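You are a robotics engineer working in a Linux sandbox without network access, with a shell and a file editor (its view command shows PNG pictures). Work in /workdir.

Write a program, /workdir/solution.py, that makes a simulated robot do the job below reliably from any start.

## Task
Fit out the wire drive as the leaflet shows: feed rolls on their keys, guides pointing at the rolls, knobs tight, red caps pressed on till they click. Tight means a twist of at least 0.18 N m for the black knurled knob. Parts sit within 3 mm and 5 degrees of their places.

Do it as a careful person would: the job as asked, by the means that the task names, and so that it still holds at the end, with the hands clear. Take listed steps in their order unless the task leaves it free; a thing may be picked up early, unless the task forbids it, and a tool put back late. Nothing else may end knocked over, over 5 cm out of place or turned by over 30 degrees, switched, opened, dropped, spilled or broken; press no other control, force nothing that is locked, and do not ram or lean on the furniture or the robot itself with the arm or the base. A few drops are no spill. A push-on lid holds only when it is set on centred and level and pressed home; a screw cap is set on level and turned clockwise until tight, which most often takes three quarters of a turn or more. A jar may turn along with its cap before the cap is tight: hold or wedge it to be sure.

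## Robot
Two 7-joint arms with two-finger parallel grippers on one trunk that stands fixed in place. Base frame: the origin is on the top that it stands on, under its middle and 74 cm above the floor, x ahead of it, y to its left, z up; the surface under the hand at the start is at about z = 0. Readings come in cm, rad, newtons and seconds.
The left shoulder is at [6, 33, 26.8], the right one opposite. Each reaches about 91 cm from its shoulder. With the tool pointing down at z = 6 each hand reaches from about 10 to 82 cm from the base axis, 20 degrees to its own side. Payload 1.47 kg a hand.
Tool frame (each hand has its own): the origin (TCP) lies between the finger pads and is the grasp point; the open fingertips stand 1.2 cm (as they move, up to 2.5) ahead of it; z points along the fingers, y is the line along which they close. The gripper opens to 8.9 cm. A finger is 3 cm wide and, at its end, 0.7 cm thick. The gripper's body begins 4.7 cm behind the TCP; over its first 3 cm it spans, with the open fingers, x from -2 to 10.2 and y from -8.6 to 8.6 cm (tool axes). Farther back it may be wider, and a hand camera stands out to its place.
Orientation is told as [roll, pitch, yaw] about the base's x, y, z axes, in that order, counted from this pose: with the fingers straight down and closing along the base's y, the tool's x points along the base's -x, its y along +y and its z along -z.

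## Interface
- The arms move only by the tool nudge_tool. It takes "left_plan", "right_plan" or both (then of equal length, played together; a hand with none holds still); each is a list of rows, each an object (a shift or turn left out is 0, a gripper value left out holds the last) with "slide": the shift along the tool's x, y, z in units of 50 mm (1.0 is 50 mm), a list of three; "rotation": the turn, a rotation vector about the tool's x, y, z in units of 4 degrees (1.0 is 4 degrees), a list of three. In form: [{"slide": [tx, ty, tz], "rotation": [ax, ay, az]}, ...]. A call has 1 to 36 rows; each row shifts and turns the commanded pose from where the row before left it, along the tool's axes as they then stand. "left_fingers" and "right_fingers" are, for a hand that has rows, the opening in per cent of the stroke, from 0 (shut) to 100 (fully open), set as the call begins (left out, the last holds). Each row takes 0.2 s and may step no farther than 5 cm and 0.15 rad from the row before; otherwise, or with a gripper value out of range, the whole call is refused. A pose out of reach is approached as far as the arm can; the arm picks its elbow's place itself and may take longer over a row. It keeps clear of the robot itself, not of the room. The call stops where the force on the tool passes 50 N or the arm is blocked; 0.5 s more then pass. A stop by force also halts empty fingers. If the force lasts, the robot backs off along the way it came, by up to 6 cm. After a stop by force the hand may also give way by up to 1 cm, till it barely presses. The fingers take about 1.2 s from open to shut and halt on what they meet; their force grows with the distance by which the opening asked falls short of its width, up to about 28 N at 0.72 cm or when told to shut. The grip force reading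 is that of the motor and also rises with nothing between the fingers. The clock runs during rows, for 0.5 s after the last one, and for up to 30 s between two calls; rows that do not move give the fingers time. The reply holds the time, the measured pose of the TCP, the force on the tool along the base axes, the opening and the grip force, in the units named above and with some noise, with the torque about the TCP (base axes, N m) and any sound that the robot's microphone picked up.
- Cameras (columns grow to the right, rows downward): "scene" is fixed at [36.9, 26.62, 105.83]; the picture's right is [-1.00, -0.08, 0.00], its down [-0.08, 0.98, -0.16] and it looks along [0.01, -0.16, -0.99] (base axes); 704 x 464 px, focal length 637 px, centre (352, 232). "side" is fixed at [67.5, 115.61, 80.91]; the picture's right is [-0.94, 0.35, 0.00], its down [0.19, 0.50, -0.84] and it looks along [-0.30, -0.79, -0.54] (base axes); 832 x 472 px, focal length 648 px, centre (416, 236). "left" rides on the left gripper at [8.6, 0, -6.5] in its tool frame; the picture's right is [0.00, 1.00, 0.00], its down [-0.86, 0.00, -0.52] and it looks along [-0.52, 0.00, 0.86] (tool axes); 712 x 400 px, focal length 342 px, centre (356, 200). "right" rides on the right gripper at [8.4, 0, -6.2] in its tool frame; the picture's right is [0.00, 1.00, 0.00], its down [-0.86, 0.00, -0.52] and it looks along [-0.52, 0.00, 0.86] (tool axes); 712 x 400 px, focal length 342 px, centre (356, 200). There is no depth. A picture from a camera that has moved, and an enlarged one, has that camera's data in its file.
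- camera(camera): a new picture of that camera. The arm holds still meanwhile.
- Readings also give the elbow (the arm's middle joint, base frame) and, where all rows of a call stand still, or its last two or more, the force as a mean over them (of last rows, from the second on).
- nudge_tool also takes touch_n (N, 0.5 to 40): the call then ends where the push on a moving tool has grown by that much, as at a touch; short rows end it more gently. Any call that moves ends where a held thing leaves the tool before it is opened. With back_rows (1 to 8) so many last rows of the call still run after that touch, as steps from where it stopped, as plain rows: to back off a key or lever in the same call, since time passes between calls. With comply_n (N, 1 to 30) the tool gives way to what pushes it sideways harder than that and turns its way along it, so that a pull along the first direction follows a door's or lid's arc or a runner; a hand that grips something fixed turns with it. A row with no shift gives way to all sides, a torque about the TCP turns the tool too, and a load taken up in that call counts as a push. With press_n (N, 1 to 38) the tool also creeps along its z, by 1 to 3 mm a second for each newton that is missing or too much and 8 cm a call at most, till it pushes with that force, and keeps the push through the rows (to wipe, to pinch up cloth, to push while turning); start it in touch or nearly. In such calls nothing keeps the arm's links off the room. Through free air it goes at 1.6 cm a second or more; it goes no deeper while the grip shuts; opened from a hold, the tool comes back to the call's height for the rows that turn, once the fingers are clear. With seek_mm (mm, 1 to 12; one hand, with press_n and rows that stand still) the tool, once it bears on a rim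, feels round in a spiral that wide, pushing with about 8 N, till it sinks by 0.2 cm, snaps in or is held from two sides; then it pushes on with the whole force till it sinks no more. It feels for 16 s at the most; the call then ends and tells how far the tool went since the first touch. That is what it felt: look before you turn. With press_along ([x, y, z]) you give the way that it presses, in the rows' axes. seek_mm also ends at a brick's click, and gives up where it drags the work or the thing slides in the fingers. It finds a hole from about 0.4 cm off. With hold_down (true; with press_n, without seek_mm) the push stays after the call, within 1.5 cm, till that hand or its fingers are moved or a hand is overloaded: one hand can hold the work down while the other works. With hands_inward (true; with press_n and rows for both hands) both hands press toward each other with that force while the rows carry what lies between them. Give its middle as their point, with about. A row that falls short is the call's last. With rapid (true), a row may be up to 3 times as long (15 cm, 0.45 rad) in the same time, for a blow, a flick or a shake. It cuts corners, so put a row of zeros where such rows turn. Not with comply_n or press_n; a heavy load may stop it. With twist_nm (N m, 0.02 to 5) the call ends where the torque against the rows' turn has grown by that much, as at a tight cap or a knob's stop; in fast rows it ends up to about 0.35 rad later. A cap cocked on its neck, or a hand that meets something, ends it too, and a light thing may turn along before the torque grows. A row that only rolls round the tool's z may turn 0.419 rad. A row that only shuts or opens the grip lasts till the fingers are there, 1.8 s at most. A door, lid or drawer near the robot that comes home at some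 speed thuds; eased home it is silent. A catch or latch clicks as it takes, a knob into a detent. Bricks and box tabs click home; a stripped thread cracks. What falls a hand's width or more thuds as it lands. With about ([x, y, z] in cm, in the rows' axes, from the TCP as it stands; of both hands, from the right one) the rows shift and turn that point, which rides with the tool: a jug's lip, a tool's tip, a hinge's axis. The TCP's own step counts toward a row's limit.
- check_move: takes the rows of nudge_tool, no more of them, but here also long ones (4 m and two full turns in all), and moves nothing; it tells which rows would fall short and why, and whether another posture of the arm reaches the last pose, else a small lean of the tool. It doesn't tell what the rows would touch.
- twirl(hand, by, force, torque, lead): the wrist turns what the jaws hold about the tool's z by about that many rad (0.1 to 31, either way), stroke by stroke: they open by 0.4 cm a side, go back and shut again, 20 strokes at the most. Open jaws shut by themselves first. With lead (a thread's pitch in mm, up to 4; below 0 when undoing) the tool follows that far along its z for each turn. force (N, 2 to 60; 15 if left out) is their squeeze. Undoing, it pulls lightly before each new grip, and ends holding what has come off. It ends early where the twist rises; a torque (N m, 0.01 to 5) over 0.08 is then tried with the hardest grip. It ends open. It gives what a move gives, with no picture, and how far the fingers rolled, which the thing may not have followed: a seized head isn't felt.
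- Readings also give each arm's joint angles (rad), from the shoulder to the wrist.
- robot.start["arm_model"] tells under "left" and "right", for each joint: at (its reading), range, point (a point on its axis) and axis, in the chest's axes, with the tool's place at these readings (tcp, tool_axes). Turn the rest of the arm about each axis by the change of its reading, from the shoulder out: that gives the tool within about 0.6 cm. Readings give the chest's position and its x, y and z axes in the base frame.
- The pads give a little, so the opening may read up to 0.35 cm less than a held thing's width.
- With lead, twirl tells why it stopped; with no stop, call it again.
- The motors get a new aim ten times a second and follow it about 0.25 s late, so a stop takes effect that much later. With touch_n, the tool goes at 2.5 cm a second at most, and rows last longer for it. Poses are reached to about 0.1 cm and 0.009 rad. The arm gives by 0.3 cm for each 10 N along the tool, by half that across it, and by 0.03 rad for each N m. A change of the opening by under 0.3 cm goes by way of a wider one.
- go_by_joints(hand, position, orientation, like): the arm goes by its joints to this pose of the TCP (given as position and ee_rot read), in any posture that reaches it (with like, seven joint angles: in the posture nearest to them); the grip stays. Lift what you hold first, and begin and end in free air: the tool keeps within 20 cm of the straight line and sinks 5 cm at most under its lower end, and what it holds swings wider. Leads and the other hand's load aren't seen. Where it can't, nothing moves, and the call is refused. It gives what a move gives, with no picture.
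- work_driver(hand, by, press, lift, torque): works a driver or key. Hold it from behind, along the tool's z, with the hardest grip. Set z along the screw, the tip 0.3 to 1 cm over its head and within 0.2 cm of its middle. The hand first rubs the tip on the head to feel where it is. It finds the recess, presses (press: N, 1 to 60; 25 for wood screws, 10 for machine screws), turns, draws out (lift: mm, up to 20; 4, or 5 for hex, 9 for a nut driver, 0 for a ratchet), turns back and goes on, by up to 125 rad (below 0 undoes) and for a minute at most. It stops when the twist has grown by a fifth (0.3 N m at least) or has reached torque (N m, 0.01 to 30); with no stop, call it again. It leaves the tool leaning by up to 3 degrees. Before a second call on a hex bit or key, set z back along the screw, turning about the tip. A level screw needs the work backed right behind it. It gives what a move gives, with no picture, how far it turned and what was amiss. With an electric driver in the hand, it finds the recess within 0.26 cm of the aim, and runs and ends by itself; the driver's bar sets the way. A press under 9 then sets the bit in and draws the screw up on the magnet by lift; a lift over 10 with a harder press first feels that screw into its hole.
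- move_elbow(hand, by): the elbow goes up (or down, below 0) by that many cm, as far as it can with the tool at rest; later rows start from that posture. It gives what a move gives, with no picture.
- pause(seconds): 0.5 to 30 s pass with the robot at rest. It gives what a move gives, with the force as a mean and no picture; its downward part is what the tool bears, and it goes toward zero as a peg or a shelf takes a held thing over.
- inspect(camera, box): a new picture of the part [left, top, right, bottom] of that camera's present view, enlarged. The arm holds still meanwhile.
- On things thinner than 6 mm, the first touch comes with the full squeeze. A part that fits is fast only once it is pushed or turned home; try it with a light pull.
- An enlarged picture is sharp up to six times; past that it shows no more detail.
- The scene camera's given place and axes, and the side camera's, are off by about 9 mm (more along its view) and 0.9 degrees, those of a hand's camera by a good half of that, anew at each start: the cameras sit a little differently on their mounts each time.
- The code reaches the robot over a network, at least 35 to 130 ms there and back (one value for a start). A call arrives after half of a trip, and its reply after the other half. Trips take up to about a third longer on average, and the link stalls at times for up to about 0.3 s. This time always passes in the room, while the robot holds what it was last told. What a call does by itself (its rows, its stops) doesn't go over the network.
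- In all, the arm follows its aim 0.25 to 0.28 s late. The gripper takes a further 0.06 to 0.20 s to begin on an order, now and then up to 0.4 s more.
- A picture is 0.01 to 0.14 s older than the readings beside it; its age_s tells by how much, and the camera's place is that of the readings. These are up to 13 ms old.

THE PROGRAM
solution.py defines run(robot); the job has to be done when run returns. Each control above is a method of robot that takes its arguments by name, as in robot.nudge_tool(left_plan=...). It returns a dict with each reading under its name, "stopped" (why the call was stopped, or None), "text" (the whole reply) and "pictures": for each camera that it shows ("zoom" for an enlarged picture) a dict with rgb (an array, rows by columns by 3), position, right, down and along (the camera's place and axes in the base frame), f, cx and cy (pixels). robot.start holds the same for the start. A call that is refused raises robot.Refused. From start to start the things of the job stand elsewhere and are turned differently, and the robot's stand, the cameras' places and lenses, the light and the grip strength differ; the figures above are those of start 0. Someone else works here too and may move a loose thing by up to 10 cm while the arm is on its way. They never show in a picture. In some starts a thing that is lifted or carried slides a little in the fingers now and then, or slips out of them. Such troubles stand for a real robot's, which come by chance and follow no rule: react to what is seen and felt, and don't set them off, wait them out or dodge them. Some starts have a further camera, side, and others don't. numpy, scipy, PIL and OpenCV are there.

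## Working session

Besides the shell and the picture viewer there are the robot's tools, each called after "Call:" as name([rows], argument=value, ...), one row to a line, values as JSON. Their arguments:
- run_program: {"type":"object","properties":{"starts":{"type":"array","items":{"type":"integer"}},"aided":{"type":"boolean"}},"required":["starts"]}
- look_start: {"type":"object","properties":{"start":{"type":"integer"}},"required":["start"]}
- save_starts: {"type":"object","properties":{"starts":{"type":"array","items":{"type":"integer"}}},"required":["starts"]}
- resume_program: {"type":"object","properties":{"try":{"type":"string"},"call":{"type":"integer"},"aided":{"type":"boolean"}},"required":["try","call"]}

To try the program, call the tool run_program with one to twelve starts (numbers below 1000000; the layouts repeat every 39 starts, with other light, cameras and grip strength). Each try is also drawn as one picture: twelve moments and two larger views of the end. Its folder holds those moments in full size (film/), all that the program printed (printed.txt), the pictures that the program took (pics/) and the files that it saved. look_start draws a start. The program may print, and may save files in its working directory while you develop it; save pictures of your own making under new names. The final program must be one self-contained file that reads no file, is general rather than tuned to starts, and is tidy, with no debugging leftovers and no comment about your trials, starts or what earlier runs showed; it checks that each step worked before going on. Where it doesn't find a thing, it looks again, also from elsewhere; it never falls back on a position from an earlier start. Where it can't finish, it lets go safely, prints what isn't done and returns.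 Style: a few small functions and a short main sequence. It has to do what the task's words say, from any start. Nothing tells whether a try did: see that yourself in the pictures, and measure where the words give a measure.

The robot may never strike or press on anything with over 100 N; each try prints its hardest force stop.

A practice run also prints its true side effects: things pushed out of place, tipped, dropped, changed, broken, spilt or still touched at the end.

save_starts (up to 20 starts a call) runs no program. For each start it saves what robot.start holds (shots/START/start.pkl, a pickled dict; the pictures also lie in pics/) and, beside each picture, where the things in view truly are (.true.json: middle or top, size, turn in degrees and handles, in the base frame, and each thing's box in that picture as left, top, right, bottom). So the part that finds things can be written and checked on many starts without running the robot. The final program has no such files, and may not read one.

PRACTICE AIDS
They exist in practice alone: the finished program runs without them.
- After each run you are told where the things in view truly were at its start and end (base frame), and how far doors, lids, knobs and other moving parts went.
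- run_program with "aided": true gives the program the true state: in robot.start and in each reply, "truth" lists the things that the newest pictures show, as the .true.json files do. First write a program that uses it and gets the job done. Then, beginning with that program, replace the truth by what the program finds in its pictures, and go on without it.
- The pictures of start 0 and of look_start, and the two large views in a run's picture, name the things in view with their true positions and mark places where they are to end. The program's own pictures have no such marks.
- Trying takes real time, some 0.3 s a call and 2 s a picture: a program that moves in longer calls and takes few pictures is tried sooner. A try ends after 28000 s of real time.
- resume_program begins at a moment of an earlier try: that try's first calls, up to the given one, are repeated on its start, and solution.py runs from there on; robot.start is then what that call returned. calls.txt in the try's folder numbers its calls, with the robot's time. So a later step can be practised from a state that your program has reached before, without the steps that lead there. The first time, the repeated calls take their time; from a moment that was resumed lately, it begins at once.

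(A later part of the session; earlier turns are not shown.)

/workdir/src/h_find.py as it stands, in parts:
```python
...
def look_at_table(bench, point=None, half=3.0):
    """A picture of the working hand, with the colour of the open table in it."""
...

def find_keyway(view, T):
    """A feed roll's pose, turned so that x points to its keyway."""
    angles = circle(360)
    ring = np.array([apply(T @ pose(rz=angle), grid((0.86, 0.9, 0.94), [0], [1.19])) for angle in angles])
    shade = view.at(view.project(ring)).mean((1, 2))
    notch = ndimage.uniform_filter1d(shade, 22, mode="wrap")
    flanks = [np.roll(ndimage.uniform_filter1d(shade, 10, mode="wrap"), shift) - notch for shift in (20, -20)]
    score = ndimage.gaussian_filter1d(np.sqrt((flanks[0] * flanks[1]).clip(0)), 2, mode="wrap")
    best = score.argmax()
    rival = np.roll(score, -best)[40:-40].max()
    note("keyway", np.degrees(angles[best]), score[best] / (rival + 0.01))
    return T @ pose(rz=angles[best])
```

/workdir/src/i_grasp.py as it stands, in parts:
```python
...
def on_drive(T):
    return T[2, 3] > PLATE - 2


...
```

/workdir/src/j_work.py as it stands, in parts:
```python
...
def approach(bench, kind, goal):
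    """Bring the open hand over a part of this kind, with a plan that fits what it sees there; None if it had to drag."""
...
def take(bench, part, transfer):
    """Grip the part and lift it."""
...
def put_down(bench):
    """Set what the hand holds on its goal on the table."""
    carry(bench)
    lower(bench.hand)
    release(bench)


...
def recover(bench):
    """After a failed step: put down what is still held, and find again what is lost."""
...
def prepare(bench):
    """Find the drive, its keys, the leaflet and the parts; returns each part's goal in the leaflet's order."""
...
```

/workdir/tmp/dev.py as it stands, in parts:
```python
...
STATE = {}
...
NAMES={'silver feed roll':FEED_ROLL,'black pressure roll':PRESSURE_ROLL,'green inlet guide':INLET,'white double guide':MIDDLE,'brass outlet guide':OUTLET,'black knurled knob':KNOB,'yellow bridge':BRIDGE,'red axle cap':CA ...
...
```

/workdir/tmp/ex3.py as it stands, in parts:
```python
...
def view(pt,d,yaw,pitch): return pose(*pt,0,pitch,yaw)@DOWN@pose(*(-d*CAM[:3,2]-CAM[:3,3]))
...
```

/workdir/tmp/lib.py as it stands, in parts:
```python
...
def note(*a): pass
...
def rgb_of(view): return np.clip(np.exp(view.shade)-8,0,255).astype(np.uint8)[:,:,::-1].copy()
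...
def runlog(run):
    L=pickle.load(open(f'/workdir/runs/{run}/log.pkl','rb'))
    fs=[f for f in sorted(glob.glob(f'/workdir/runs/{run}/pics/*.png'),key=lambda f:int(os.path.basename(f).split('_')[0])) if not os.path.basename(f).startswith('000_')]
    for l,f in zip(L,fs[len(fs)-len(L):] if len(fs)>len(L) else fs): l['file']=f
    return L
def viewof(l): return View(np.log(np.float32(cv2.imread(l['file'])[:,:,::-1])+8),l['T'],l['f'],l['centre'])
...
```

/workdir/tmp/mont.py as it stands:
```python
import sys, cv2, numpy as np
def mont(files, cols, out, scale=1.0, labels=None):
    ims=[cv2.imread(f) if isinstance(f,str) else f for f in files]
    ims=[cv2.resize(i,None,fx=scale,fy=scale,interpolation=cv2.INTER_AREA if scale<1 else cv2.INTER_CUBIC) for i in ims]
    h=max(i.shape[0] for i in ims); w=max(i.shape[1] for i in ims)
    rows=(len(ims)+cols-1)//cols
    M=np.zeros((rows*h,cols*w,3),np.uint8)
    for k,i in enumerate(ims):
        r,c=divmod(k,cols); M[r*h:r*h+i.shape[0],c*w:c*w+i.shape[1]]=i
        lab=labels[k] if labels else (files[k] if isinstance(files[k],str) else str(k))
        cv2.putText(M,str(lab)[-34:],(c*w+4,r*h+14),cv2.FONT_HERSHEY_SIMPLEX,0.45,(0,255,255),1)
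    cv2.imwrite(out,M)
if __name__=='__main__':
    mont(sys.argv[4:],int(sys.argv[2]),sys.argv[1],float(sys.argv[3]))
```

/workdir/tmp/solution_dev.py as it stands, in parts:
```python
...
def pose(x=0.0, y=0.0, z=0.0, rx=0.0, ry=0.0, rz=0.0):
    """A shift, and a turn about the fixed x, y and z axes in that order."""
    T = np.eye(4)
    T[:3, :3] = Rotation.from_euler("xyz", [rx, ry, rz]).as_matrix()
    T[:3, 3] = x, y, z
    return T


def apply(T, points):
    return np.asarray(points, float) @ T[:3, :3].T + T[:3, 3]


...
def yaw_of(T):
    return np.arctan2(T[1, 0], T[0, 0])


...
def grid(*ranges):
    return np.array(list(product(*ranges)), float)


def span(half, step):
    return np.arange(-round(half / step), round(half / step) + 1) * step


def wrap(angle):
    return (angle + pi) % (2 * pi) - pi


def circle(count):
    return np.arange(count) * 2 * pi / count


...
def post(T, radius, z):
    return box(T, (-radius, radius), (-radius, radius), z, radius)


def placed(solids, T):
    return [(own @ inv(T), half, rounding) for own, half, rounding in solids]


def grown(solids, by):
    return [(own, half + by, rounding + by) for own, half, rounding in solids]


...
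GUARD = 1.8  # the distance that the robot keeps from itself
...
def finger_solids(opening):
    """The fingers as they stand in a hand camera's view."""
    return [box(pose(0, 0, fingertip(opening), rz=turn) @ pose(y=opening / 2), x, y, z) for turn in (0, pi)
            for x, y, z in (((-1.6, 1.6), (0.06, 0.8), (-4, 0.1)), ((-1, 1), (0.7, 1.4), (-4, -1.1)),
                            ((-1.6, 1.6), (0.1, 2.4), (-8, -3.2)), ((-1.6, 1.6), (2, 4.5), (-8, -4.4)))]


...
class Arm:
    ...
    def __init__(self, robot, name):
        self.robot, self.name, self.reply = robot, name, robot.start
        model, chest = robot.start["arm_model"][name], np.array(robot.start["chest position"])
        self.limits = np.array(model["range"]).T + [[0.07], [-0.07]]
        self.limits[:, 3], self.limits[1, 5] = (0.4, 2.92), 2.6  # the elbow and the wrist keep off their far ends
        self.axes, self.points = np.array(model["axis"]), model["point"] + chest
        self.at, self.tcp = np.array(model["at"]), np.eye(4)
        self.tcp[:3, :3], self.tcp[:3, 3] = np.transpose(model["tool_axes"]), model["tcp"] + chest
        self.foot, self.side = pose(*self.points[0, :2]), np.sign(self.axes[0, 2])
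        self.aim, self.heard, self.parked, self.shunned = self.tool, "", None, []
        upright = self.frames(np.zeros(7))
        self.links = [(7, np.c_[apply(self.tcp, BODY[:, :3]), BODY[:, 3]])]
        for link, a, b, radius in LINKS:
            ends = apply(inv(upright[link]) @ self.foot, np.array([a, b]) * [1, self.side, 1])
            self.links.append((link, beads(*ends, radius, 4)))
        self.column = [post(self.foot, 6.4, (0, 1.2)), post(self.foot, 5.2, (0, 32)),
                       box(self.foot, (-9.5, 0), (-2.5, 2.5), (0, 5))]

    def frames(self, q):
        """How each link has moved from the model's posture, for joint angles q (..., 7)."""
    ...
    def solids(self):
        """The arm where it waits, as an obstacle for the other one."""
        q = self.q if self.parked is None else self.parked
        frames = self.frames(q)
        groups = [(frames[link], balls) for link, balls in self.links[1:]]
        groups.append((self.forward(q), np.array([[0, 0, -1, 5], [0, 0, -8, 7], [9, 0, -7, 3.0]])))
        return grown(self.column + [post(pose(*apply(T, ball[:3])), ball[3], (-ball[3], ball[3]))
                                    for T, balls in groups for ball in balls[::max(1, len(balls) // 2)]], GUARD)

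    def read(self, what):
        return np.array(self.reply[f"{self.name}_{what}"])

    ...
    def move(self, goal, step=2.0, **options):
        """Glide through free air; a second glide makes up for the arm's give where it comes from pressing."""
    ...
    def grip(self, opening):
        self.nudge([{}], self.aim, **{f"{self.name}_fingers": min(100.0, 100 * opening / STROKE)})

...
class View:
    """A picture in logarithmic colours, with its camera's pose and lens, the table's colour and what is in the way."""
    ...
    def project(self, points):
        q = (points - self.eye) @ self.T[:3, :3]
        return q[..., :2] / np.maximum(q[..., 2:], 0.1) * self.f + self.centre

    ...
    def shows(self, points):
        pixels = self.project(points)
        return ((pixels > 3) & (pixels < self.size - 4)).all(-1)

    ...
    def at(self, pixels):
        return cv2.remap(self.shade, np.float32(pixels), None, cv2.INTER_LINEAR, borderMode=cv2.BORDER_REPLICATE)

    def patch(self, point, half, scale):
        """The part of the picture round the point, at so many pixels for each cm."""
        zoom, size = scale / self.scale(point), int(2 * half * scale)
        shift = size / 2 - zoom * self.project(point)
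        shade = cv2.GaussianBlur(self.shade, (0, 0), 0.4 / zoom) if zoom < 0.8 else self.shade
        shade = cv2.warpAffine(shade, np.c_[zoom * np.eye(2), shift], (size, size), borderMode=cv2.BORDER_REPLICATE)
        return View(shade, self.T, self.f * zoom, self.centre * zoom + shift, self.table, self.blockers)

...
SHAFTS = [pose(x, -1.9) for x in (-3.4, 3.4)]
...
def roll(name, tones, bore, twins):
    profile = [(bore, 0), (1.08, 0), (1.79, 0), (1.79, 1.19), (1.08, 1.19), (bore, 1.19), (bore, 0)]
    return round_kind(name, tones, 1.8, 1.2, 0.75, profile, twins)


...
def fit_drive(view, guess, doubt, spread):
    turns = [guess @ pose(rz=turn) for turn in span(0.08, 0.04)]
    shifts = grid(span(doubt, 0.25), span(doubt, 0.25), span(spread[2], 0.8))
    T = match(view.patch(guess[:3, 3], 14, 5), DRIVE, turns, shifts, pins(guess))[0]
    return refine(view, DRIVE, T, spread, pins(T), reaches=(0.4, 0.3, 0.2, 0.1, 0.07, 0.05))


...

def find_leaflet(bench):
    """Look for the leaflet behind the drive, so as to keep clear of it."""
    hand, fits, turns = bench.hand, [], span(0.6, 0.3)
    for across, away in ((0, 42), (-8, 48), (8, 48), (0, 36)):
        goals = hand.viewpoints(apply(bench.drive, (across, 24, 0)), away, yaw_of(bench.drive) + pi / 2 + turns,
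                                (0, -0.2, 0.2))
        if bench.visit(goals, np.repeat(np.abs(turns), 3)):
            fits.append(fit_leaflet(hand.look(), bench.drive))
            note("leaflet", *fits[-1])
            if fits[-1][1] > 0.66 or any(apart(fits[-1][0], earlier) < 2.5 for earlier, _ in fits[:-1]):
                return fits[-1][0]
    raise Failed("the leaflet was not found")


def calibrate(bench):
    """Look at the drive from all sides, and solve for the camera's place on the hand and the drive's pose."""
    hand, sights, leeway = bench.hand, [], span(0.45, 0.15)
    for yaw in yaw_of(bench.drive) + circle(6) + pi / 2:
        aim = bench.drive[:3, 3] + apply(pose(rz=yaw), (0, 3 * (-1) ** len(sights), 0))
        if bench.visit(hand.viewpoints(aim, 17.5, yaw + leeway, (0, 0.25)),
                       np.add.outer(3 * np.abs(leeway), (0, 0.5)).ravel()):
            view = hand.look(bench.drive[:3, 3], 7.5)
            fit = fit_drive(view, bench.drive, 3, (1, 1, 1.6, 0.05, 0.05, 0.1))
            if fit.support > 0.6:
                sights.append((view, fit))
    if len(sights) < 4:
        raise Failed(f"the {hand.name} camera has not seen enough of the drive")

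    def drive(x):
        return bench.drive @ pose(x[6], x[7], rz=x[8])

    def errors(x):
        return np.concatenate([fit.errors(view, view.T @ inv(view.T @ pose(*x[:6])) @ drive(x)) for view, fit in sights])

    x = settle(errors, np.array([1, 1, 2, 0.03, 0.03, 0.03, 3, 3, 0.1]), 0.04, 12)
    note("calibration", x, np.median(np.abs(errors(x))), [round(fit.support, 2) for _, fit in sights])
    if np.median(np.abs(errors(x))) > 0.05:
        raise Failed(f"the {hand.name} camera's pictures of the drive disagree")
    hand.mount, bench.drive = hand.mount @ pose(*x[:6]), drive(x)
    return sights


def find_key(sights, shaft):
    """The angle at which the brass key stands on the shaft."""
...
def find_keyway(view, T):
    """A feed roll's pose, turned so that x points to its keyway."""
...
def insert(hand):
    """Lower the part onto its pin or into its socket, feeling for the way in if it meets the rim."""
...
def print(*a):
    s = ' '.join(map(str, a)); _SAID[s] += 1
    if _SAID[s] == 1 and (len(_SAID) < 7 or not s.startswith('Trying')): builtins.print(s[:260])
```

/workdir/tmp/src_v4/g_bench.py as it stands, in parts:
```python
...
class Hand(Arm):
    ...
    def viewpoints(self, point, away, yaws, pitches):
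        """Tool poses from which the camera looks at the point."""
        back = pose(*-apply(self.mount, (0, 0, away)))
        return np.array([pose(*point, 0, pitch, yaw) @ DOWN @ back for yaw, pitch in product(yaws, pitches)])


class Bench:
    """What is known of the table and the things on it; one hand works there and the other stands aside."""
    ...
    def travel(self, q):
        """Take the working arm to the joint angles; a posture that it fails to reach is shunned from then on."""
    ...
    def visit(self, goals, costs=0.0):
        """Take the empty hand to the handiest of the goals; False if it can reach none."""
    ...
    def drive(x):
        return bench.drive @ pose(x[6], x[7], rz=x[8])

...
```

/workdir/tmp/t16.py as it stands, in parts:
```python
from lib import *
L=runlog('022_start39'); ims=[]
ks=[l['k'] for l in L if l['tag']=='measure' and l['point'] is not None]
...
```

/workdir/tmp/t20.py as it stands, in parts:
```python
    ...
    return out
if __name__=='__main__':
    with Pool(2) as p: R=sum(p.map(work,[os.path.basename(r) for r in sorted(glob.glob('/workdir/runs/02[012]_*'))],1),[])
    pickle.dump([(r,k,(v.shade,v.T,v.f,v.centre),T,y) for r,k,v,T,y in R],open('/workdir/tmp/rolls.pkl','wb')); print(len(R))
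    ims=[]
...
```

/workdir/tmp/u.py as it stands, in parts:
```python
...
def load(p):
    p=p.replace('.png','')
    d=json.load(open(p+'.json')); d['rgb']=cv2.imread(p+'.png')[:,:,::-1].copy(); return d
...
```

View /workdir/tmp/o.png

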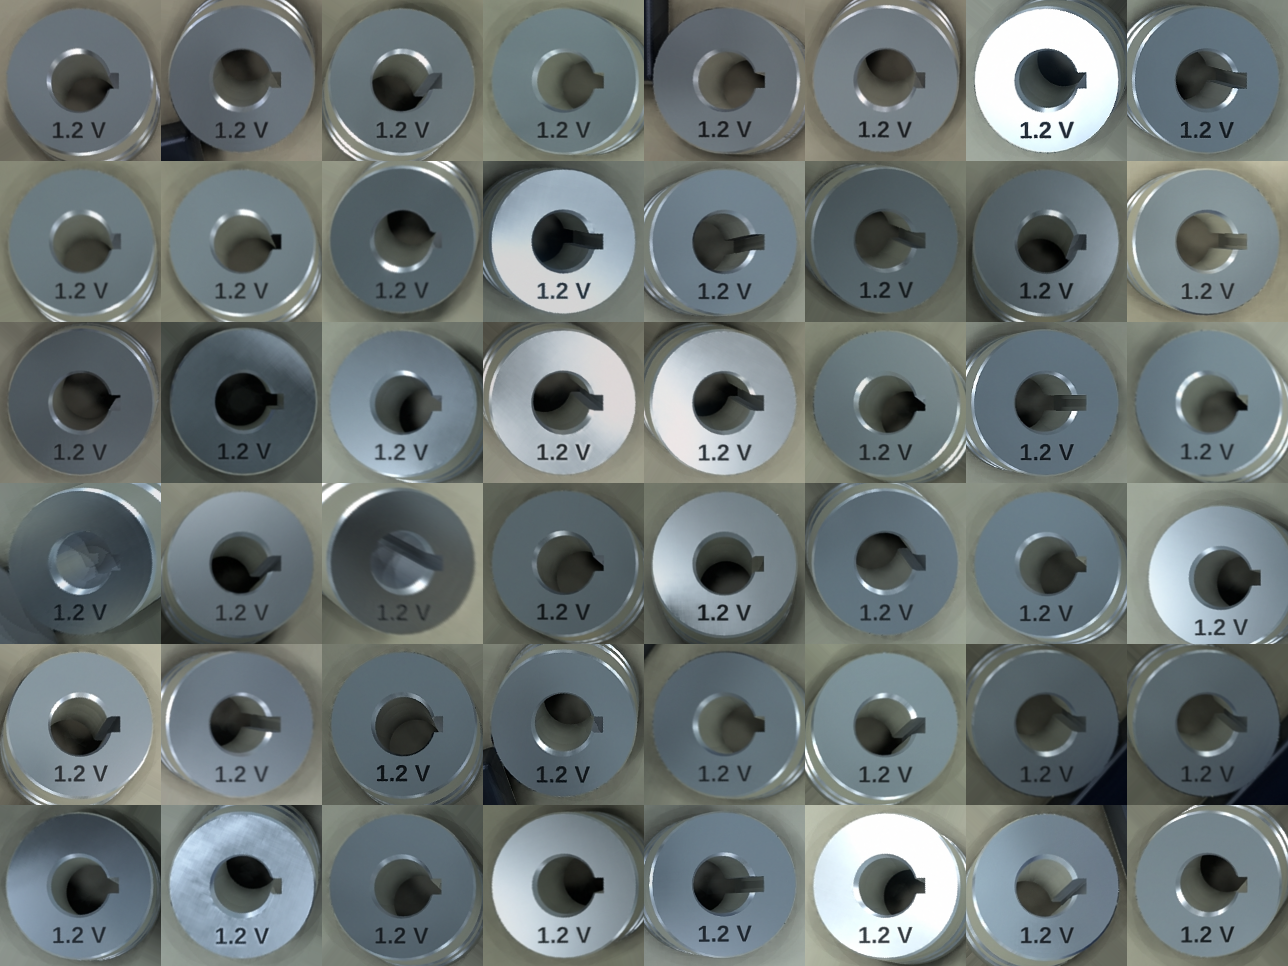

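```bash
cd /workdir; cat > tmp/t21.py <<'EOF'
from lib import *
R=pickle.load(open('/workdir/tmp/rolls.pkl','rb'))
def stamp(view,T):
    x,y=np.meshgrid(span(1.8,0.025),span(1.8,0.025))
    face=view.at(view.project(apply(T,np.stack([x,y,0*x+1.19],-1)))).mean(2)
    ink=cv2.morphologyEx(cv2.GaussianBlur(face,(0,0),0.8),cv2.MORPH_BLACKHAT,np.ones((7,7)))
    ink=(ink-0.08).clip(0,0.12)*(np.abs(np.hypot(x,y)-1.33)<0.29)
    angles=circle(720)
    box=grid(span(0.66,0.03),span(0.2,0.04)-1.24)
    P=np.array([box@pose(rz=a)[:2,:2].T for a in angles])
    s=cv2.remap(np.float32(ink),np.float32(P/0.025+72),None,cv2.INTER_LINEAR).mean(1)
    s=ndimage.gaussian_filter1d(s,2,mode='wrap')
    return angles[s.argmax()],s.max(),np.roll(s,-s.argmax())[130:-130].max()
E=[]
for r,k,v,T,y in R:
    v=View(*v); a=np.degrees(wrap(yaw_of(find_keyway(v,T))-np.radians(y))); b,s,rv=stamp(v,T); b=np.degrees(wrap(b-np.radians(y)))
    E.append((a,b,s,rv))
    if abs(a)>4.5 or abs(b)>2: print(r,k,np.round(E[-1],3))
E=np.array(E); print(np.median(E,0),np.percentile(np.abs(E),[5,50,90,99],axis=0))
L=runlog('022_start39'); ims=[]
for l in [l for l in L if l['tag']=='calibrate'][6:]:
    v=viewof(l); ims.append(rgb_of(v.patch(apply(L[-1]['drive']@SHAFTS[1],(0,0,1)),1.6,70)))
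l=[l for l in L if l['tag']=='find_leaflet'][0]
im=cv2.imread(l['file']); cv2.imwrite('/workdir/tmp/o.png',np.vstack([np.hstack(ims),cv2.resize(im,(224*6,755),interpolation=cv2.INTER_CUBIC)]))
EOF
cd tmp; python3 t21.py
```

```text
021_start13 71 [4.    3.    0.047 0.   ]
021_start13 73 [-0.     2.     0.047  0.   ]
021_start2 52 [-6.     0.     0.049  0.   ]
021_start31 49 [11.    -0.5    0.045  0.   ]
021_start31 51 [13.     0.     0.046  0.   ]
022_start39 43 [5.   1.   0.05 0.  ]
022_start39 262 [-55.     33.5     0.015   0.005]
022_start58 44 [ 1.    -2.     0.047  0.   ]
[0.   0.5  0.05 0.  ] [[ 0.     0.     0.044  0.   ]
 [ 1.     0.5    0.05   0.   ]
 [ 3.8    1.     0.055  0.   ]
 [12.16   2.58   0.06   0.   ]]
```

View /workdir/tmp/o.png

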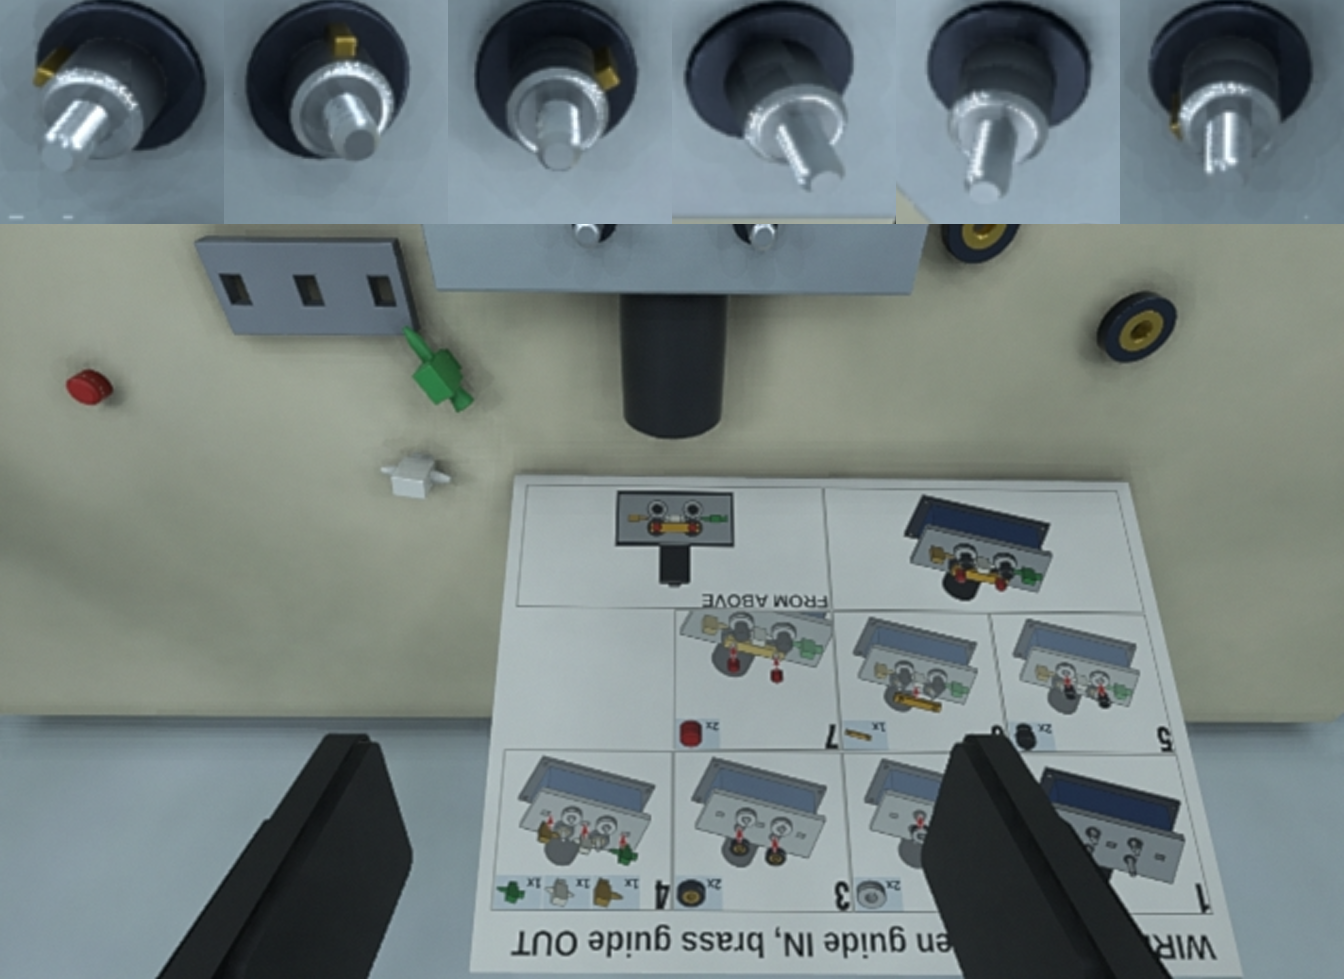

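```bash
cd /workdir; cat > tmp/t22.py <<'EOF'
from lib import *
from multiprocessing import Pool
def key2(sights, shaft):
    angles = circle(360)
    key = np.r_[grid([0.9], span(0.1, 0.05), (0.5, 0.7, 0.9)), grid((0.78, 0.85), span(0.1, 0.05), [1.1])]
    points = np.array([apply(shaft @ pose(rz=angle), key) for angle in angles])
    out=[]
    for power,cl in ((2,9),(2,0.3),(4,0.3),(8,0.3)):
        score, weight = 0.0, 0.1
        for view, fit in sights:
            r, _, b = np.moveaxis(view.at(view.project(apply(fit.pose, points))),-1,0)
            x, y, _ = apply(inv(fit.pose @ shaft), view.eye)
            facing = np.cos(angles - np.arctan2(y, x)).clip(0) ** power
            score, weight = score + facing * (r - b - np.median(r - b)).clip(0,cl).mean(1), weight + facing
        score=score/weight
        out.append(np.degrees(np.angle((score-score.max()/2).clip(0)@np.exp(1j*angles))))
    return out
def work(run):
    L=runlog(run); S=[]
    for l in [l for l in L if l['tag']=='calibrate' and l['cam']==[x for x in L if x['tag']=='find_leaflet'][0]['cam']]:
        v=viewof(l); v.blockers=placed(finger_solids(l['opening']),l['tool']); S.append((v,fit_drive(v,l['drive'],3,(1,1,1.6,.05,.05,.1))))
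    return np.r_[[np.r_[np.degrees(wrap(find_key(S,s))),key2(S,s)] for s in SHAFTS]]
if __name__=='__main__':
    with Pool(2) as p: R=np.array(p.map(work,[os.path.basename(r) for r in sorted(glob.glob('/workdir/runs/02[012]_*'))],1))
    print(R.mean(0),R.std(0),R.min(0),R.max(0),sep='\n')
EOF
export OMP_NUM_THREADS=1; cd tmp; python3 t22.py
```

```text
[[-90.719 -90.702 -91.056 -91.183 -91.234]
 [-28.937 -28.65  -28.167 -27.463 -25.646]]
[[0.45  0.328 0.475 0.498 0.54 ]
 [1.144 1.147 1.34  2.421 4.188]]
[[-91.    -91.238 -91.911 -91.947 -91.766]
 [-31.    -30.597 -30.741 -30.435 -30.24 ]]
[[-90.    -89.82  -89.499 -89.56  -89.566]
 [-26.    -25.923 -25.213 -18.145  -9.293]]
```

```bash
cd /workdir; python3 - <<'EOF'
import sys,re
sys.path.insert(0,'tmp'); from sub import sub
s=open('src/h_find.py').read()
i=s.index('def find_keyway')
s=s[:i]+'''def find_keyway(view, T):
    """A feed roll's pose, turned so that x points to its keyway: a quarter turn from the stamp, where that shows."""
    angles = circle(360)

    def shade(xs, ys):
        points = np.array([apply(T @ pose(rz=angle), grid(xs, ys, [1.19])) for angle in angles])
        return view.at(view.project(points)).mean(2).reshape(360, len(xs), len(ys))

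    stamp = shade(span(0.66, 0.03), span(0.2, 0.04) - 1.24)
    score = (ndimage.grey_closing(stamp, (1, 7, 5)) - stamp - 0.08).clip(0, 0.12).mean((1, 2))
    note("keyway", score.max())
    if score.max() < 0.02:
        ring = shade((0.86, 0.9, 0.94), [0]).ravel().reshape(360, 3).mean(1)
        notch, flank = (ndimage.uniform_filter1d(ring, width, mode="wrap") for width in (22, 10))
        score = np.sqrt(((np.roll(flank, 20) - notch) * (np.roll(flank, -20) - notch)).clip(0))
    return T @ pose(rz=angles[ndimage.gaussian_filter1d(score, 2, mode="wrap").argmax()])


'''
s=s.replace(".ravel().reshape(360, 3).mean(1)",".mean((1, 2))")
open('src/h_find.py','w').write(s)
sub('b','''                       box(self.foot, (-9.5, 0), (-2.5, 2.5), (0, 5))]
''','''                       box(self.foot, (-9.5, 0), (-2.5, 2.5), (0, 5))]
        self.guard = self.column + [post(self.foot, 7.6, (0, 4)), post(self.foot, 8.2, (4, 32))]  # no hand gets in here
''')
sub('b','''        return grown(self.column + [post(pose(*apply(T, ball[:3])), ball[3], (-ball[3], ball[3]))
                                    for T, balls in groups for ball in balls[::max(1, len(balls) // 2)]], GUARD)''','''        return self.guard + grown([post(pose(*apply(T, ball[:3])), ball[3], (-ball[3], ball[3]))
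                                   for T, balls in groups for ball in balls[::max(1, len(balls) // 2)]], GUARD)''')
EOF
grep -n "\.column" src/*.py | cut -c1-170; cat > tmp/t21.py <<'EOF'
from lib import *
R=pickle.load(open('/workdir/tmp/rolls.pkl','rb')); E=[]
for r,k,v,T,y in R:
    N=[]; find_keyway.__globals__['note']=lambda *a:N.append(a[1])
    a=np.degrees(wrap(yaw_of(find_keyway(View(*v),T))-np.radians(y))); E.append((a,N[0]))
    if abs(a)>2.1 or N[0]<.03: print(r,k,np.round(E[-1],3))
E=np.array(E); print(np.median(E,0),np.percentile(np.abs(E),[5,50,90,99],axis=0))
EOF
cd tmp; python3 t21.py
```

```text
src/b_arm.py:72:        self.column = [post(self.foot, 6.4, (0, 1.2)), post(self.foot, 5.2, (0, 32)),
src/b_arm.py:74:        self.guard = self.column + [post(self.foot, 7.6, (0, 4)), post(self.foot, 8.2, (4, 32))]  # no hand gets in here
src/b_arm.py:130:                       (distance(self.column, points[..., link > 4, :]) - radius[link > 4] - GUARD).min(-1),
src/c_plan.py:32:        return np.minimum(arm.link_gap(solids, q) + 1, gap(solids + arm.column, arm.forward(q), hand))
src/g_bench.py:65:        return self.fixtures() + self.hand.column + self.other.column
src/g_bench.py:97:        cost = np.where(gap(solids + hand.column, goals, hand_balls(hand.opening)) > 1.5, cost + costs, np.inf)
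src/i_grasp.py:74:                cost[:] = crowding(solids + hand.column + placed(kind.solids[1:], T), T @ tools, rise, width)
src/i_grasp.py:94:    room = distance(bench.solids()[1:] + bench.hand.column, points[:, None] + [(0, 0, 1), (0, 0, 10)], 15)
src/i_grasp.py:135:    cost = effort + crowding(solids + bench.hand.column, tools, DROP, hold.width) + 10 * (goals[:, 2, 2] < 0.9)
src/i_grasp.py:144:    solids = around + hand.column
src/j_work.py:70:        solids = bench.solids(part) + hand.column
020_start7 45 [3.    0.055]
021_start13 71 [3.    0.042]
022_start39 262 [37.     0.022]
022_start58 44 [-3.     0.041]
[0.    0.043] [[0.    0.039]
 [0.    0.043]
 [1.    0.047]
 [3.    0.054]]
```

```bash
cd /workdir; sed -i 's/gap(solids + arm.column/gap(solids + arm.guard/' src/c_plan.py; sed -i 's/gap(solids + hand.column/gap(solids + hand.guard/' src/g_bench.py; sed -i 's/hand\.column/hand.guard/' src/i_grasp.py src/j_work.py; sed -i 's/score.max() < 0.02:/score.max() < 0.025:/' src/h_find.py; grep -n "\.column" src/*.py | cut -c1-100
cat > tmp/drop1.py <<'EOF'

def _run(robot):
    bench = Bench(robot); rng = np.random.default_rng(int(abs(robot.start['left_position'][0]) * 100))
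    steps = prepare(bench); skip = [0, 0, 2, 4, 7][rng.integers(5)]
    for n, (kind, goal) in enumerate(steps):
        try:
            if n < skip:
                fit(bench, kind, goal); continue
            found = approach(bench, kind, goal)
            if not found: continue
            take(bench, *found); hand = bench.hand; hold = hand.hold
            if not on_drive(hold.goal):
                put_down(bench); continue
            bench.travel(hold.place)
            p = apply(bench.drive, (rng.uniform(-11, 11), rng.uniform(-6, 6), rng.uniform(6, 9)))
            hand.move(pose(*(p - (hand.tool @ inv(hold.grasp))[:3, 3])) @ hand.tool, touch_n=5)
            hand.grip(hold.width + 1.5); hand.hold = None
            for yaw in rng.uniform(0, 6.3) + np.array([0, 2.5]):
                if bench.visit(hand.viewpoints(bench.drive[:3, 3], 24, yaw + span(0.9, 0.3), (0.3, 0.5))):
                    dropped(bench)
            note("DROPPED", kind.name, apply(inv(bench.drive), p), [(apply(inv(bench.drive), t['centre']).round(1), t['tilt']) for t in STATE['truth'] if NAMES.get(t['name']) is kind])
        except Failed as f:
            note("FAILED", f)
            try: recover(bench) if bench.hand.holding else None
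            except Failed: pass
            bench.hand.hold = None
def dropped(bench): look_at_table(bench, bench.drive[:3, 3], 9)
EOF
./build.sh tmp/dev.py tmp/drop1.py
```

```text
src/b_arm.py:72:        self.column = [post(self.foot, 6.4, (0, 1.2)), post(self.foot, 5.2, (0, 32))
src/b_arm.py:74:        self.guard = self.column + [post(self.foot, 7.6, (0, 4)), post(self.foot, 8.
src/b_arm.py:130:                       (distance(self.column, points[..., link > 4, :]) - radius[li
src/g_bench.py:65:        return self.fixtures() + self.hand.column + self.other.column
1683 solution.py
```

Call:
run_program(starts=[3,7,11,50,53,59], aided=true)

```text
start 3: the program ran to its end; ended at 566 s after 356 calls; force stops 0; side effects: none; picture: runs/025_start3/film.png
truly, at the start (base frame, cm): silver feed roll middle [14.1, 0.1, 0.6], turned 49.0 degrees; black pressure roll middle [30.1, -1.1, 0.6], turned 65.0 degrees; silver feed roll middle [18.5, -10.8, 0.6], turned 20.0 degrees; black pressure roll middle [16.4, 6.6, 0.6], turned -64.0 degrees; yellow bridge middle [7.6, -7.4, 0.5], turned 104.0 degrees; green inlet guide middle [49.4, -22.7, 2.0], turned 45.0 degrees; white double guide middle [63.7, -23.9, 1.8], turned -75.0 degrees; brass outlet guide middle [55.5, -27.9, 2.0], turned 45.0 degrees; black knurled knob middle [44.0, -35.4, 1.3], turned 51.0 degrees; red axle cap middle [46.5, -19.1, 0.8], turned 21.0 degrees; black knurled knob middle [54.0, -42.5, 1.3], turned -151.0 degrees; red axle cap middle [51.9, -32.2, 0.8], turned 86.0 degrees; leaflet middle [52.7, 3.7, 13.3], turned -53.0 degrees
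truly, at the end (base frame, cm): silver feed roll middle [37.2, 5.4, 0.6], turned 99.0 degrees; black pressure roll middle [35.4, -13.4, 8.4], turned 39.0 degrees; silver feed roll middle [30.7, -9.7, 8.4], turned -135.0 degrees; black pressure roll middle [55.4, -15.8, 1.7], turned -103.0 degrees; yellow bridge middle [30.2, -9.1, 9.9], turned -174.0 degrees; green inlet guide middle [28.9, 16.5, 0.7], turned 72.0 degrees; white double guide middle [24.5, -11.3, 9.6], turned 135.0 degrees; brass outlet guide middle [27.9, 8.8, 0.7], turned 173.0 degrees; black knurled knob middle [35.8, -13.8, 10.3], turned 120.0 degrees; red axle cap middle [31.4, -17.2, 8.6], turned -3.0 degrees; black knurled knob middle [54.0, -42.5, 1.3], turned -151.0 degrees; red axle cap middle [40.4, -19.7, 8.6], turned -159.0 degrees; leaflet middle [52.9, 3.9, 13.3], turned -52.0 degrees
cpu 97 pictures 91 calls 356

start 7: the program ran to its end; ended at 564 s after 352 calls; force stops 0; side effects: none; picture: runs/025_start7/film.png
truly, at the start (base frame, cm): silver feed roll middle [35.2, -4.7, 0.6], turned -74.0 degrees; black pressure roll middle [49.8, -9.1, 0.6], turned 95.0 degrees; silver feed roll middle [38.1, 11.5, 0.6], turned -13.0 degrees; black pressure roll middle [18.5, 14.6, 0.6], turned 89.0 degrees; yellow bridge middle [17.6, 0.3, 0.5], turned 153.0 degrees; green inlet guide middle [44.2, -29.1, 1.8], turned -26.0 degrees; white double guide middle [42.6, -39.7, 1.8], turned -35.0 degrees; brass outlet guide middle [39.5, -44.0, 2.0], turned 0.0 degrees; black knurled knob middle [19.4, -27.9, 1.3], turned -23.0 degrees; red axle cap middle [43.2, -35.1, 0.8], turned 107.0 degrees; black knurled knob middle [13.0, -43.3, 1.3], turned -88.0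 degrees; red axle cap middle [28.9, -36.0, 0.8], turned -59.0 degrees; leaflet middle [64.5, -19.0, 13.3], turned -94.0 degrees
truly, at the end (base frame, cm): silver feed roll middle [29.6, -23.4, 8.7], turned -124.0 degrees; black pressure roll middle [33.4, -16.6, 8.7], turned 46.0 degrees; silver feed roll middle [29.6, -16.6, 8.7], turned 179.0 degrees; black pressure roll middle [33.4, -23.4, 8.7], turned -19.0 degrees; yellow bridge middle [34.1, -37.4, 0.9], turned -106.0 degrees; green inlet guide middle [31.5, -12.6, 8.6], turned -90.0 degrees; white double guide middle [31.5, -20.0, 8.6], turned -90.0 degrees; brass outlet guide middle [31.5, -26.8, 8.6], turned 90.0 degrees; black knurled knob middle [19.4, -27.9, 1.3], turned -23.0 degrees; red axle cap middle [17.5, -14.2, 0.8], turned 101.0 degrees; black knurled knob middle [43.9, -10.0, 1.3], turned 0.0 degrees; red axle cap middle [29.6, -12.6, 8.7], turned 20.0 degrees; leaflet middle [64.5, -19.0, 13.3], turned -94.0 degrees
cpu 100 pictures 94 calls 352

start 11: the program ran to its end; ended at 518 s after 331 calls; force stops 0; side effects: none; picture: runs/025_start11/film.png
truly, at the start (base frame, cm): silver feed roll middle [38.1, 31.7, 0.6], turned -108.0 degrees; black pressure roll middle [47.6, 22.6, 0.6], turned 103.0 degrees; silver feed roll middle [52.0, 42.0, 0.6], turned 160.0 degrees; black pressure roll middle [47.1, 35.6, 0.6], turned -99.0 degrees; yellow bridge middle [61.8, 33.4, 0.5], turned -56.0 degrees; green inlet guide middle [26.8, 0.1, 2.0], turned -45.0 degrees; white double guide middle [35.3, -2.7, 1.8], turned 30.0 degrees; brass outlet guide middle [20.2, -7.7, 1.8], turned -24.0 degrees; black knurled knob middle [17.4, 27.5, 1.3], turned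 -101.0 degrees; red axle cap middle [23.5, 7.2, 0.8], turned -33.0 degrees; black knurled knob middle [11.4, -2.0, 1.3], turned -132.0 degrees; red axle cap middle [16.0, -14.9, 0.8], turned -118.0 degrees; leaflet middle [54.6, -1.7, 13.3], turned -136.0 degrees
truly, at the end (base frame, cm): silver feed roll middle [20.7, 22.3, 0.6], turned -49.0 degrees; black pressure roll middle [47.6, 22.6, 0.6], turned 103.0 degrees; silver feed roll middle [29.3, 8.2, 8.4], turned -172.0 degrees; black pressure roll middle [26.0, 12.4, 8.4], turned -97.0 degrees; yellow bridge middle [17.7, 12.8, 0.5], turned -115.0 degrees; green inlet guide middle [25.1, 25.3, 0.7], turned 163.0 degrees; white double guide middle [34.8, 12.4, 9.6], turned 45.0 degrees; brass outlet guide middle [57.6, 22.2, 0.7], turned 156.0 degrees; black knurled knob middle [42.7, 49.1, 1.3], turned -149.0 degrees; red axle cap middle [25.9, 13.9, 9.8], turned -66.0 degrees; black knurled knob middle [10.6, -2.5, 1.3], turned -56.0 degrees; red axle cap middle [26.8, 11.6, 9.8], turned -68.0 degrees; leaflet middle [54.6, -1.7, 13.3], turned -136.0 degrees
cpu 106 pictures 94 calls 331

start 50: the program ran to its end; ended at 563 s after 338 calls; force stops 0; side effects: none; picture: runs/025_start50/film.png
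truly, at the start (base frame, cm): silver feed roll middle [38.1, 31.6, 0.6], turned -108.0 degrees; black pressure roll middle [47.6, 22.6, 0.6], turned 103.0 degrees; silver feed roll middle [52.0, 41.9, 0.6], turned 160.0 degrees; black pressure roll middle [47.1, 35.6, 0.6], turned -99.0 degrees; yellow bridge middle [61.8, 33.3, 0.5], turned -56.0 degrees; green inlet guide middle [26.8, 0.1, 2.0], turned -45.0 degrees; white double guide middle [35.3, -2.7, 1.8], turned 30.0 degrees; brass outlet guide middle [20.1, -7.8, 1.8], turned -24.0 degrees; black knurled knob middle [17.4, 27.5, 1.3], turned -101.0 degrees; red axle cap middle [23.5, 7.2, 0.8], turned -33.0 degrees; black knurled knob middle [11.4, -2.0, 1.3], turned -132.0 degrees; red axle cap middle [16.0, -14.9, 0.8], turned -118.0 degrees; leaflet middle [54.6, -1.7, 13.3], turned -136.0 degrees
truly, at the end (base frame, cm): silver feed roll middle [34.0, 20.4, 8.7], turned 135.0 degrees; black pressure roll middle [36.6, 17.7, 8.7], turned 57.0 degrees; silver feed roll middle [29.1, 15.5, 8.7], turned -165.0 degrees; black pressure roll middle [31.8, 12.8, 8.7], turned -144.0 degrees; yellow bridge middle [29.1, 3.0, 0.5], turned 140.0 degrees; green inlet guide middle [38.1, 21.8, 8.6], turned -135.0 degrees; white double guide middle [32.9, 16.6, 8.6], turned 45.0 degrees; brass outlet guide middle [28.1, 11.8, 8.6], turned 45.0 degrees; black knurled knob middle [44.3, 44.8, 1.3], turned -149.0 degrees; red axle cap middle [21.6, 26.4, 0.9], turned 47.0 degrees; black knurled knob middle [52.4, 14.3, 1.3], turned -46.0 degrees; red axle cap middle [43.6, 10.8, 0.9], turned 36.0 degrees; leaflet middle [54.6, -1.7, 13.3], turned -136.0 degrees
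cpu 100 pictures 88 calls 338

start 53: the program ran to its end; ended at 537 s after 340 calls; force stops 0; side effects: none; picture: runs/025_start53/film.png
truly, at the start (base frame, cm): silver feed roll middle [20.0, -16.8, 0.6], turned -99.0 degrees; black pressure roll middle [15.7, 0.3, 0.6], turned -161.0 degrees; silver feed roll middle [9.7, -11.0, 0.6], turned 123.0 degrees; black pressure roll middle [4.6, 15.0, 0.6], turned 77.0 degrees; yellow bridge middle [28.9, 9.3, 0.5], turned 103.0 degrees; green inlet guide middle [40.5, -3.9, 1.8], turned -43.0 degrees; white double guide middle [45.4, -10.3, 1.8], turned 134.0 degrees; brass outlet guide middle [52.9, -26.9, 1.8], turned 3.0 degrees; black knurled knob middle [21.6, -32.2, 1.3], turned -137.0 degrees; red axle cap middle [26.5, -23.8, 0.8], turned -170.0 degrees; black knurled knob middle [28.8, -36.5, 1.3], turned 122.0 degrees; red axle cap middle [46.0, -25.7, 0.8], turned -123.0 degrees; leaflet middle [53.2, 7.1, 13.3], turned -48.0 degrees
truly, at the end (base frame, cm): silver feed roll middle [13.0, -25.6, 1.9], turned 56.0 degrees; black pressure roll middle [20.6, -4.9, 8.4], turned -106.0 degrees; silver feed roll middle [32.6, 7.4, 0.6], turned -151.0 degrees; black pressure roll middle [26.9, -10.2, 8.6], turned 126.0 degrees; yellow bridge middle [31.5, 11.6, 0.5], turned 149.0 degrees; green inlet guide middle [19.9, -5.7, 10.8], turned -45.0 degrees; white double guide middle [32.6, 3.6, 0.7], turned -64.0 degrees; brass outlet guide middle [23.0, 14.2, 0.7], turned 32.0 degrees; black knurled knob middle [16.6, 3.2, 1.3], turned 37.0 degrees; red axle cap middle [-1.2, -22.8, 0.9], turned 130.0 degrees; black knurled knob middle [42.9, -37.9, 1.3], turned 63.0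 degrees; red axle cap middle [21.9, 1.0, 8.6], turned 101.0 degrees; leaflet middle [53.2, 7.1, 13.3], turned -48.0 degrees
cpu 100 pictures 88 calls 339

start 59: the program ran to its end; ended at 582 s after 340 calls; force stops 0; side effects: drive knob on the floor; picture: runs/025_start59/film.png
truly, at the start (base frame, cm): silver feed roll middle [27.4, -25.0, 0.6], turned 111.0 degrees; black pressure roll middle [28.2, -2.2, 0.6], turned 112.0 degrees; silver feed roll middle [16.5, -23.0, 0.6], turned -19.0 degrees; black pressure roll middle [20.5, 3.4, 0.6], turned -41.0 degrees; yellow bridge middle [7.5, -10.8, 0.5], turned -68.0 degrees; green inlet guide middle [45.4, -14.1, 1.8], turned -120.0 degrees; white double guide middle [52.0, -25.8, 2.0], turned 45.0 degrees; brass outlet guide middle [62.4, -30.6, 1.8], turned -61.0 degrees; black knurled knob middle [31.7, -32.9, 1.3], turned 140.0 degrees; red axle cap middle [50.5, -17.4, 0.8], turned -149.0 degrees; black knurled knob middle [41.0, -42.2, 1.3], turned 83.0 degrees; red axle cap middle [42.8, -35.3, 0.8], turned -81.0 degrees; leaflet middle [56.2, 1.5, 13.3], turned -48.0 degrees
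truly, at the end (base frame, cm): silver feed roll middle [22.0, -22.1, 0.6], turned -153.0 degrees; black pressure roll middle [18.1, -14.0, 0.6], turned -175.0 degrees; silver feed roll middle [16.0, -28.1, 0.6], turned -15.0 degrees; black pressure roll middle [41.3, -20.7, 8.4], turned -49.0 degrees; yellow bridge middle [48.0, -14.6, 0.5], turned -58.0 degrees; green inlet guide middle [17.3, 4.0, 0.7], turned -84.0 degrees; white double guide middle [58.7, -24.9, 0.7], turned 36.0 degrees; brass outlet guide middle [32.3, -16.7, 8.5], turned 105.0 degrees; black knurled knob middle [-9.5, -51.9, -72.7], turned -88.0 degrees; red axle cap middle [51.7, -17.0, 0.8], turned -151.0 degrees; black knurled knob middle [37.2, -1.3, 1.3], turned 109.0 degrees; red axle cap middle [14.6, -24.9, 0.9], turned -8.0 degrees; leaflet middle [56.3, 1.5, 13.3], turned -48.0 degrees
cpu 124 pictures 84 calls 340
```

```bash
cd /workdir; ls; wc -l src/*; cat build.sh; ls tmp | head -100; ls runs | tail -30
```

```text
__pycache__
build.sh
pics
runs
shots
solution.py
src
start0
tmp
  127 src/a_geometry.py
  221 src/b_arm.py
   67 src/c_plan.py
   65 src/d_shapes.py
  159 src/e_vision.py
  109 src/f_things.py
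  247 src/g_bench.py
  138 src/h_find.py
  163 src/i_grasp.py
  303 src/j_work.py
 1599 total
#!/bin/bash
# usage: build.sh [extra files]  -> solution.py
cd /workdir; cat src/[a-y]_*.py "$@" > solution.py; python3 -m py_compile solution.py && wc -l solution.py
armfit.py
balls.py
base0.py
c_left0.npy
c_left1.npy
c_right0.npy
c_right1.npy
cal.py
cal2.py
cal3.py
dev.py
drives.pkl
drives2.pkl
drop1.py
drv.py
ex3.py
ex4.py
ex5.py
ex6.py
ex7.py
fixdrives.py
hold
kin.py
lib.py
low.py
m1.png
m2.png
meas.py
model0.py
mont.py
o.png
probe.py
rolls.pkl
show.sh
side.py
sim.py
solution_dev.py
src_v1
src_v2
src_v3
src_v4
stats.pkl
sub.py
t1.py
t10.py
t11.out
t11.py
t12.py
t13.py
t14.py
t15.py
t16.py
t17.py
t18.py
t19.py
t2.py
t20.py
t21.py
t22.py
t3.py
t4.py
t5.py
t6.py
t7.py
t8.py
t9.py
t_ik.py
tones.py
tv.py
u.py
x0.npy
x1.npy
x2.npy
020_start8
020_start9
021_start10
021_start13
021_start18
021_start2
021_start30
021_start31
021_start5
021_start8
022_start39
022_start40
022_start50
022_start51
022_start53
022_start54
022_start55
022_start56
022_start58
022_start59
022_start64
022_start72
023_start64
024_start64
025_start11
025_start3
025_start50
025_start53
025_start59
025_start7
```

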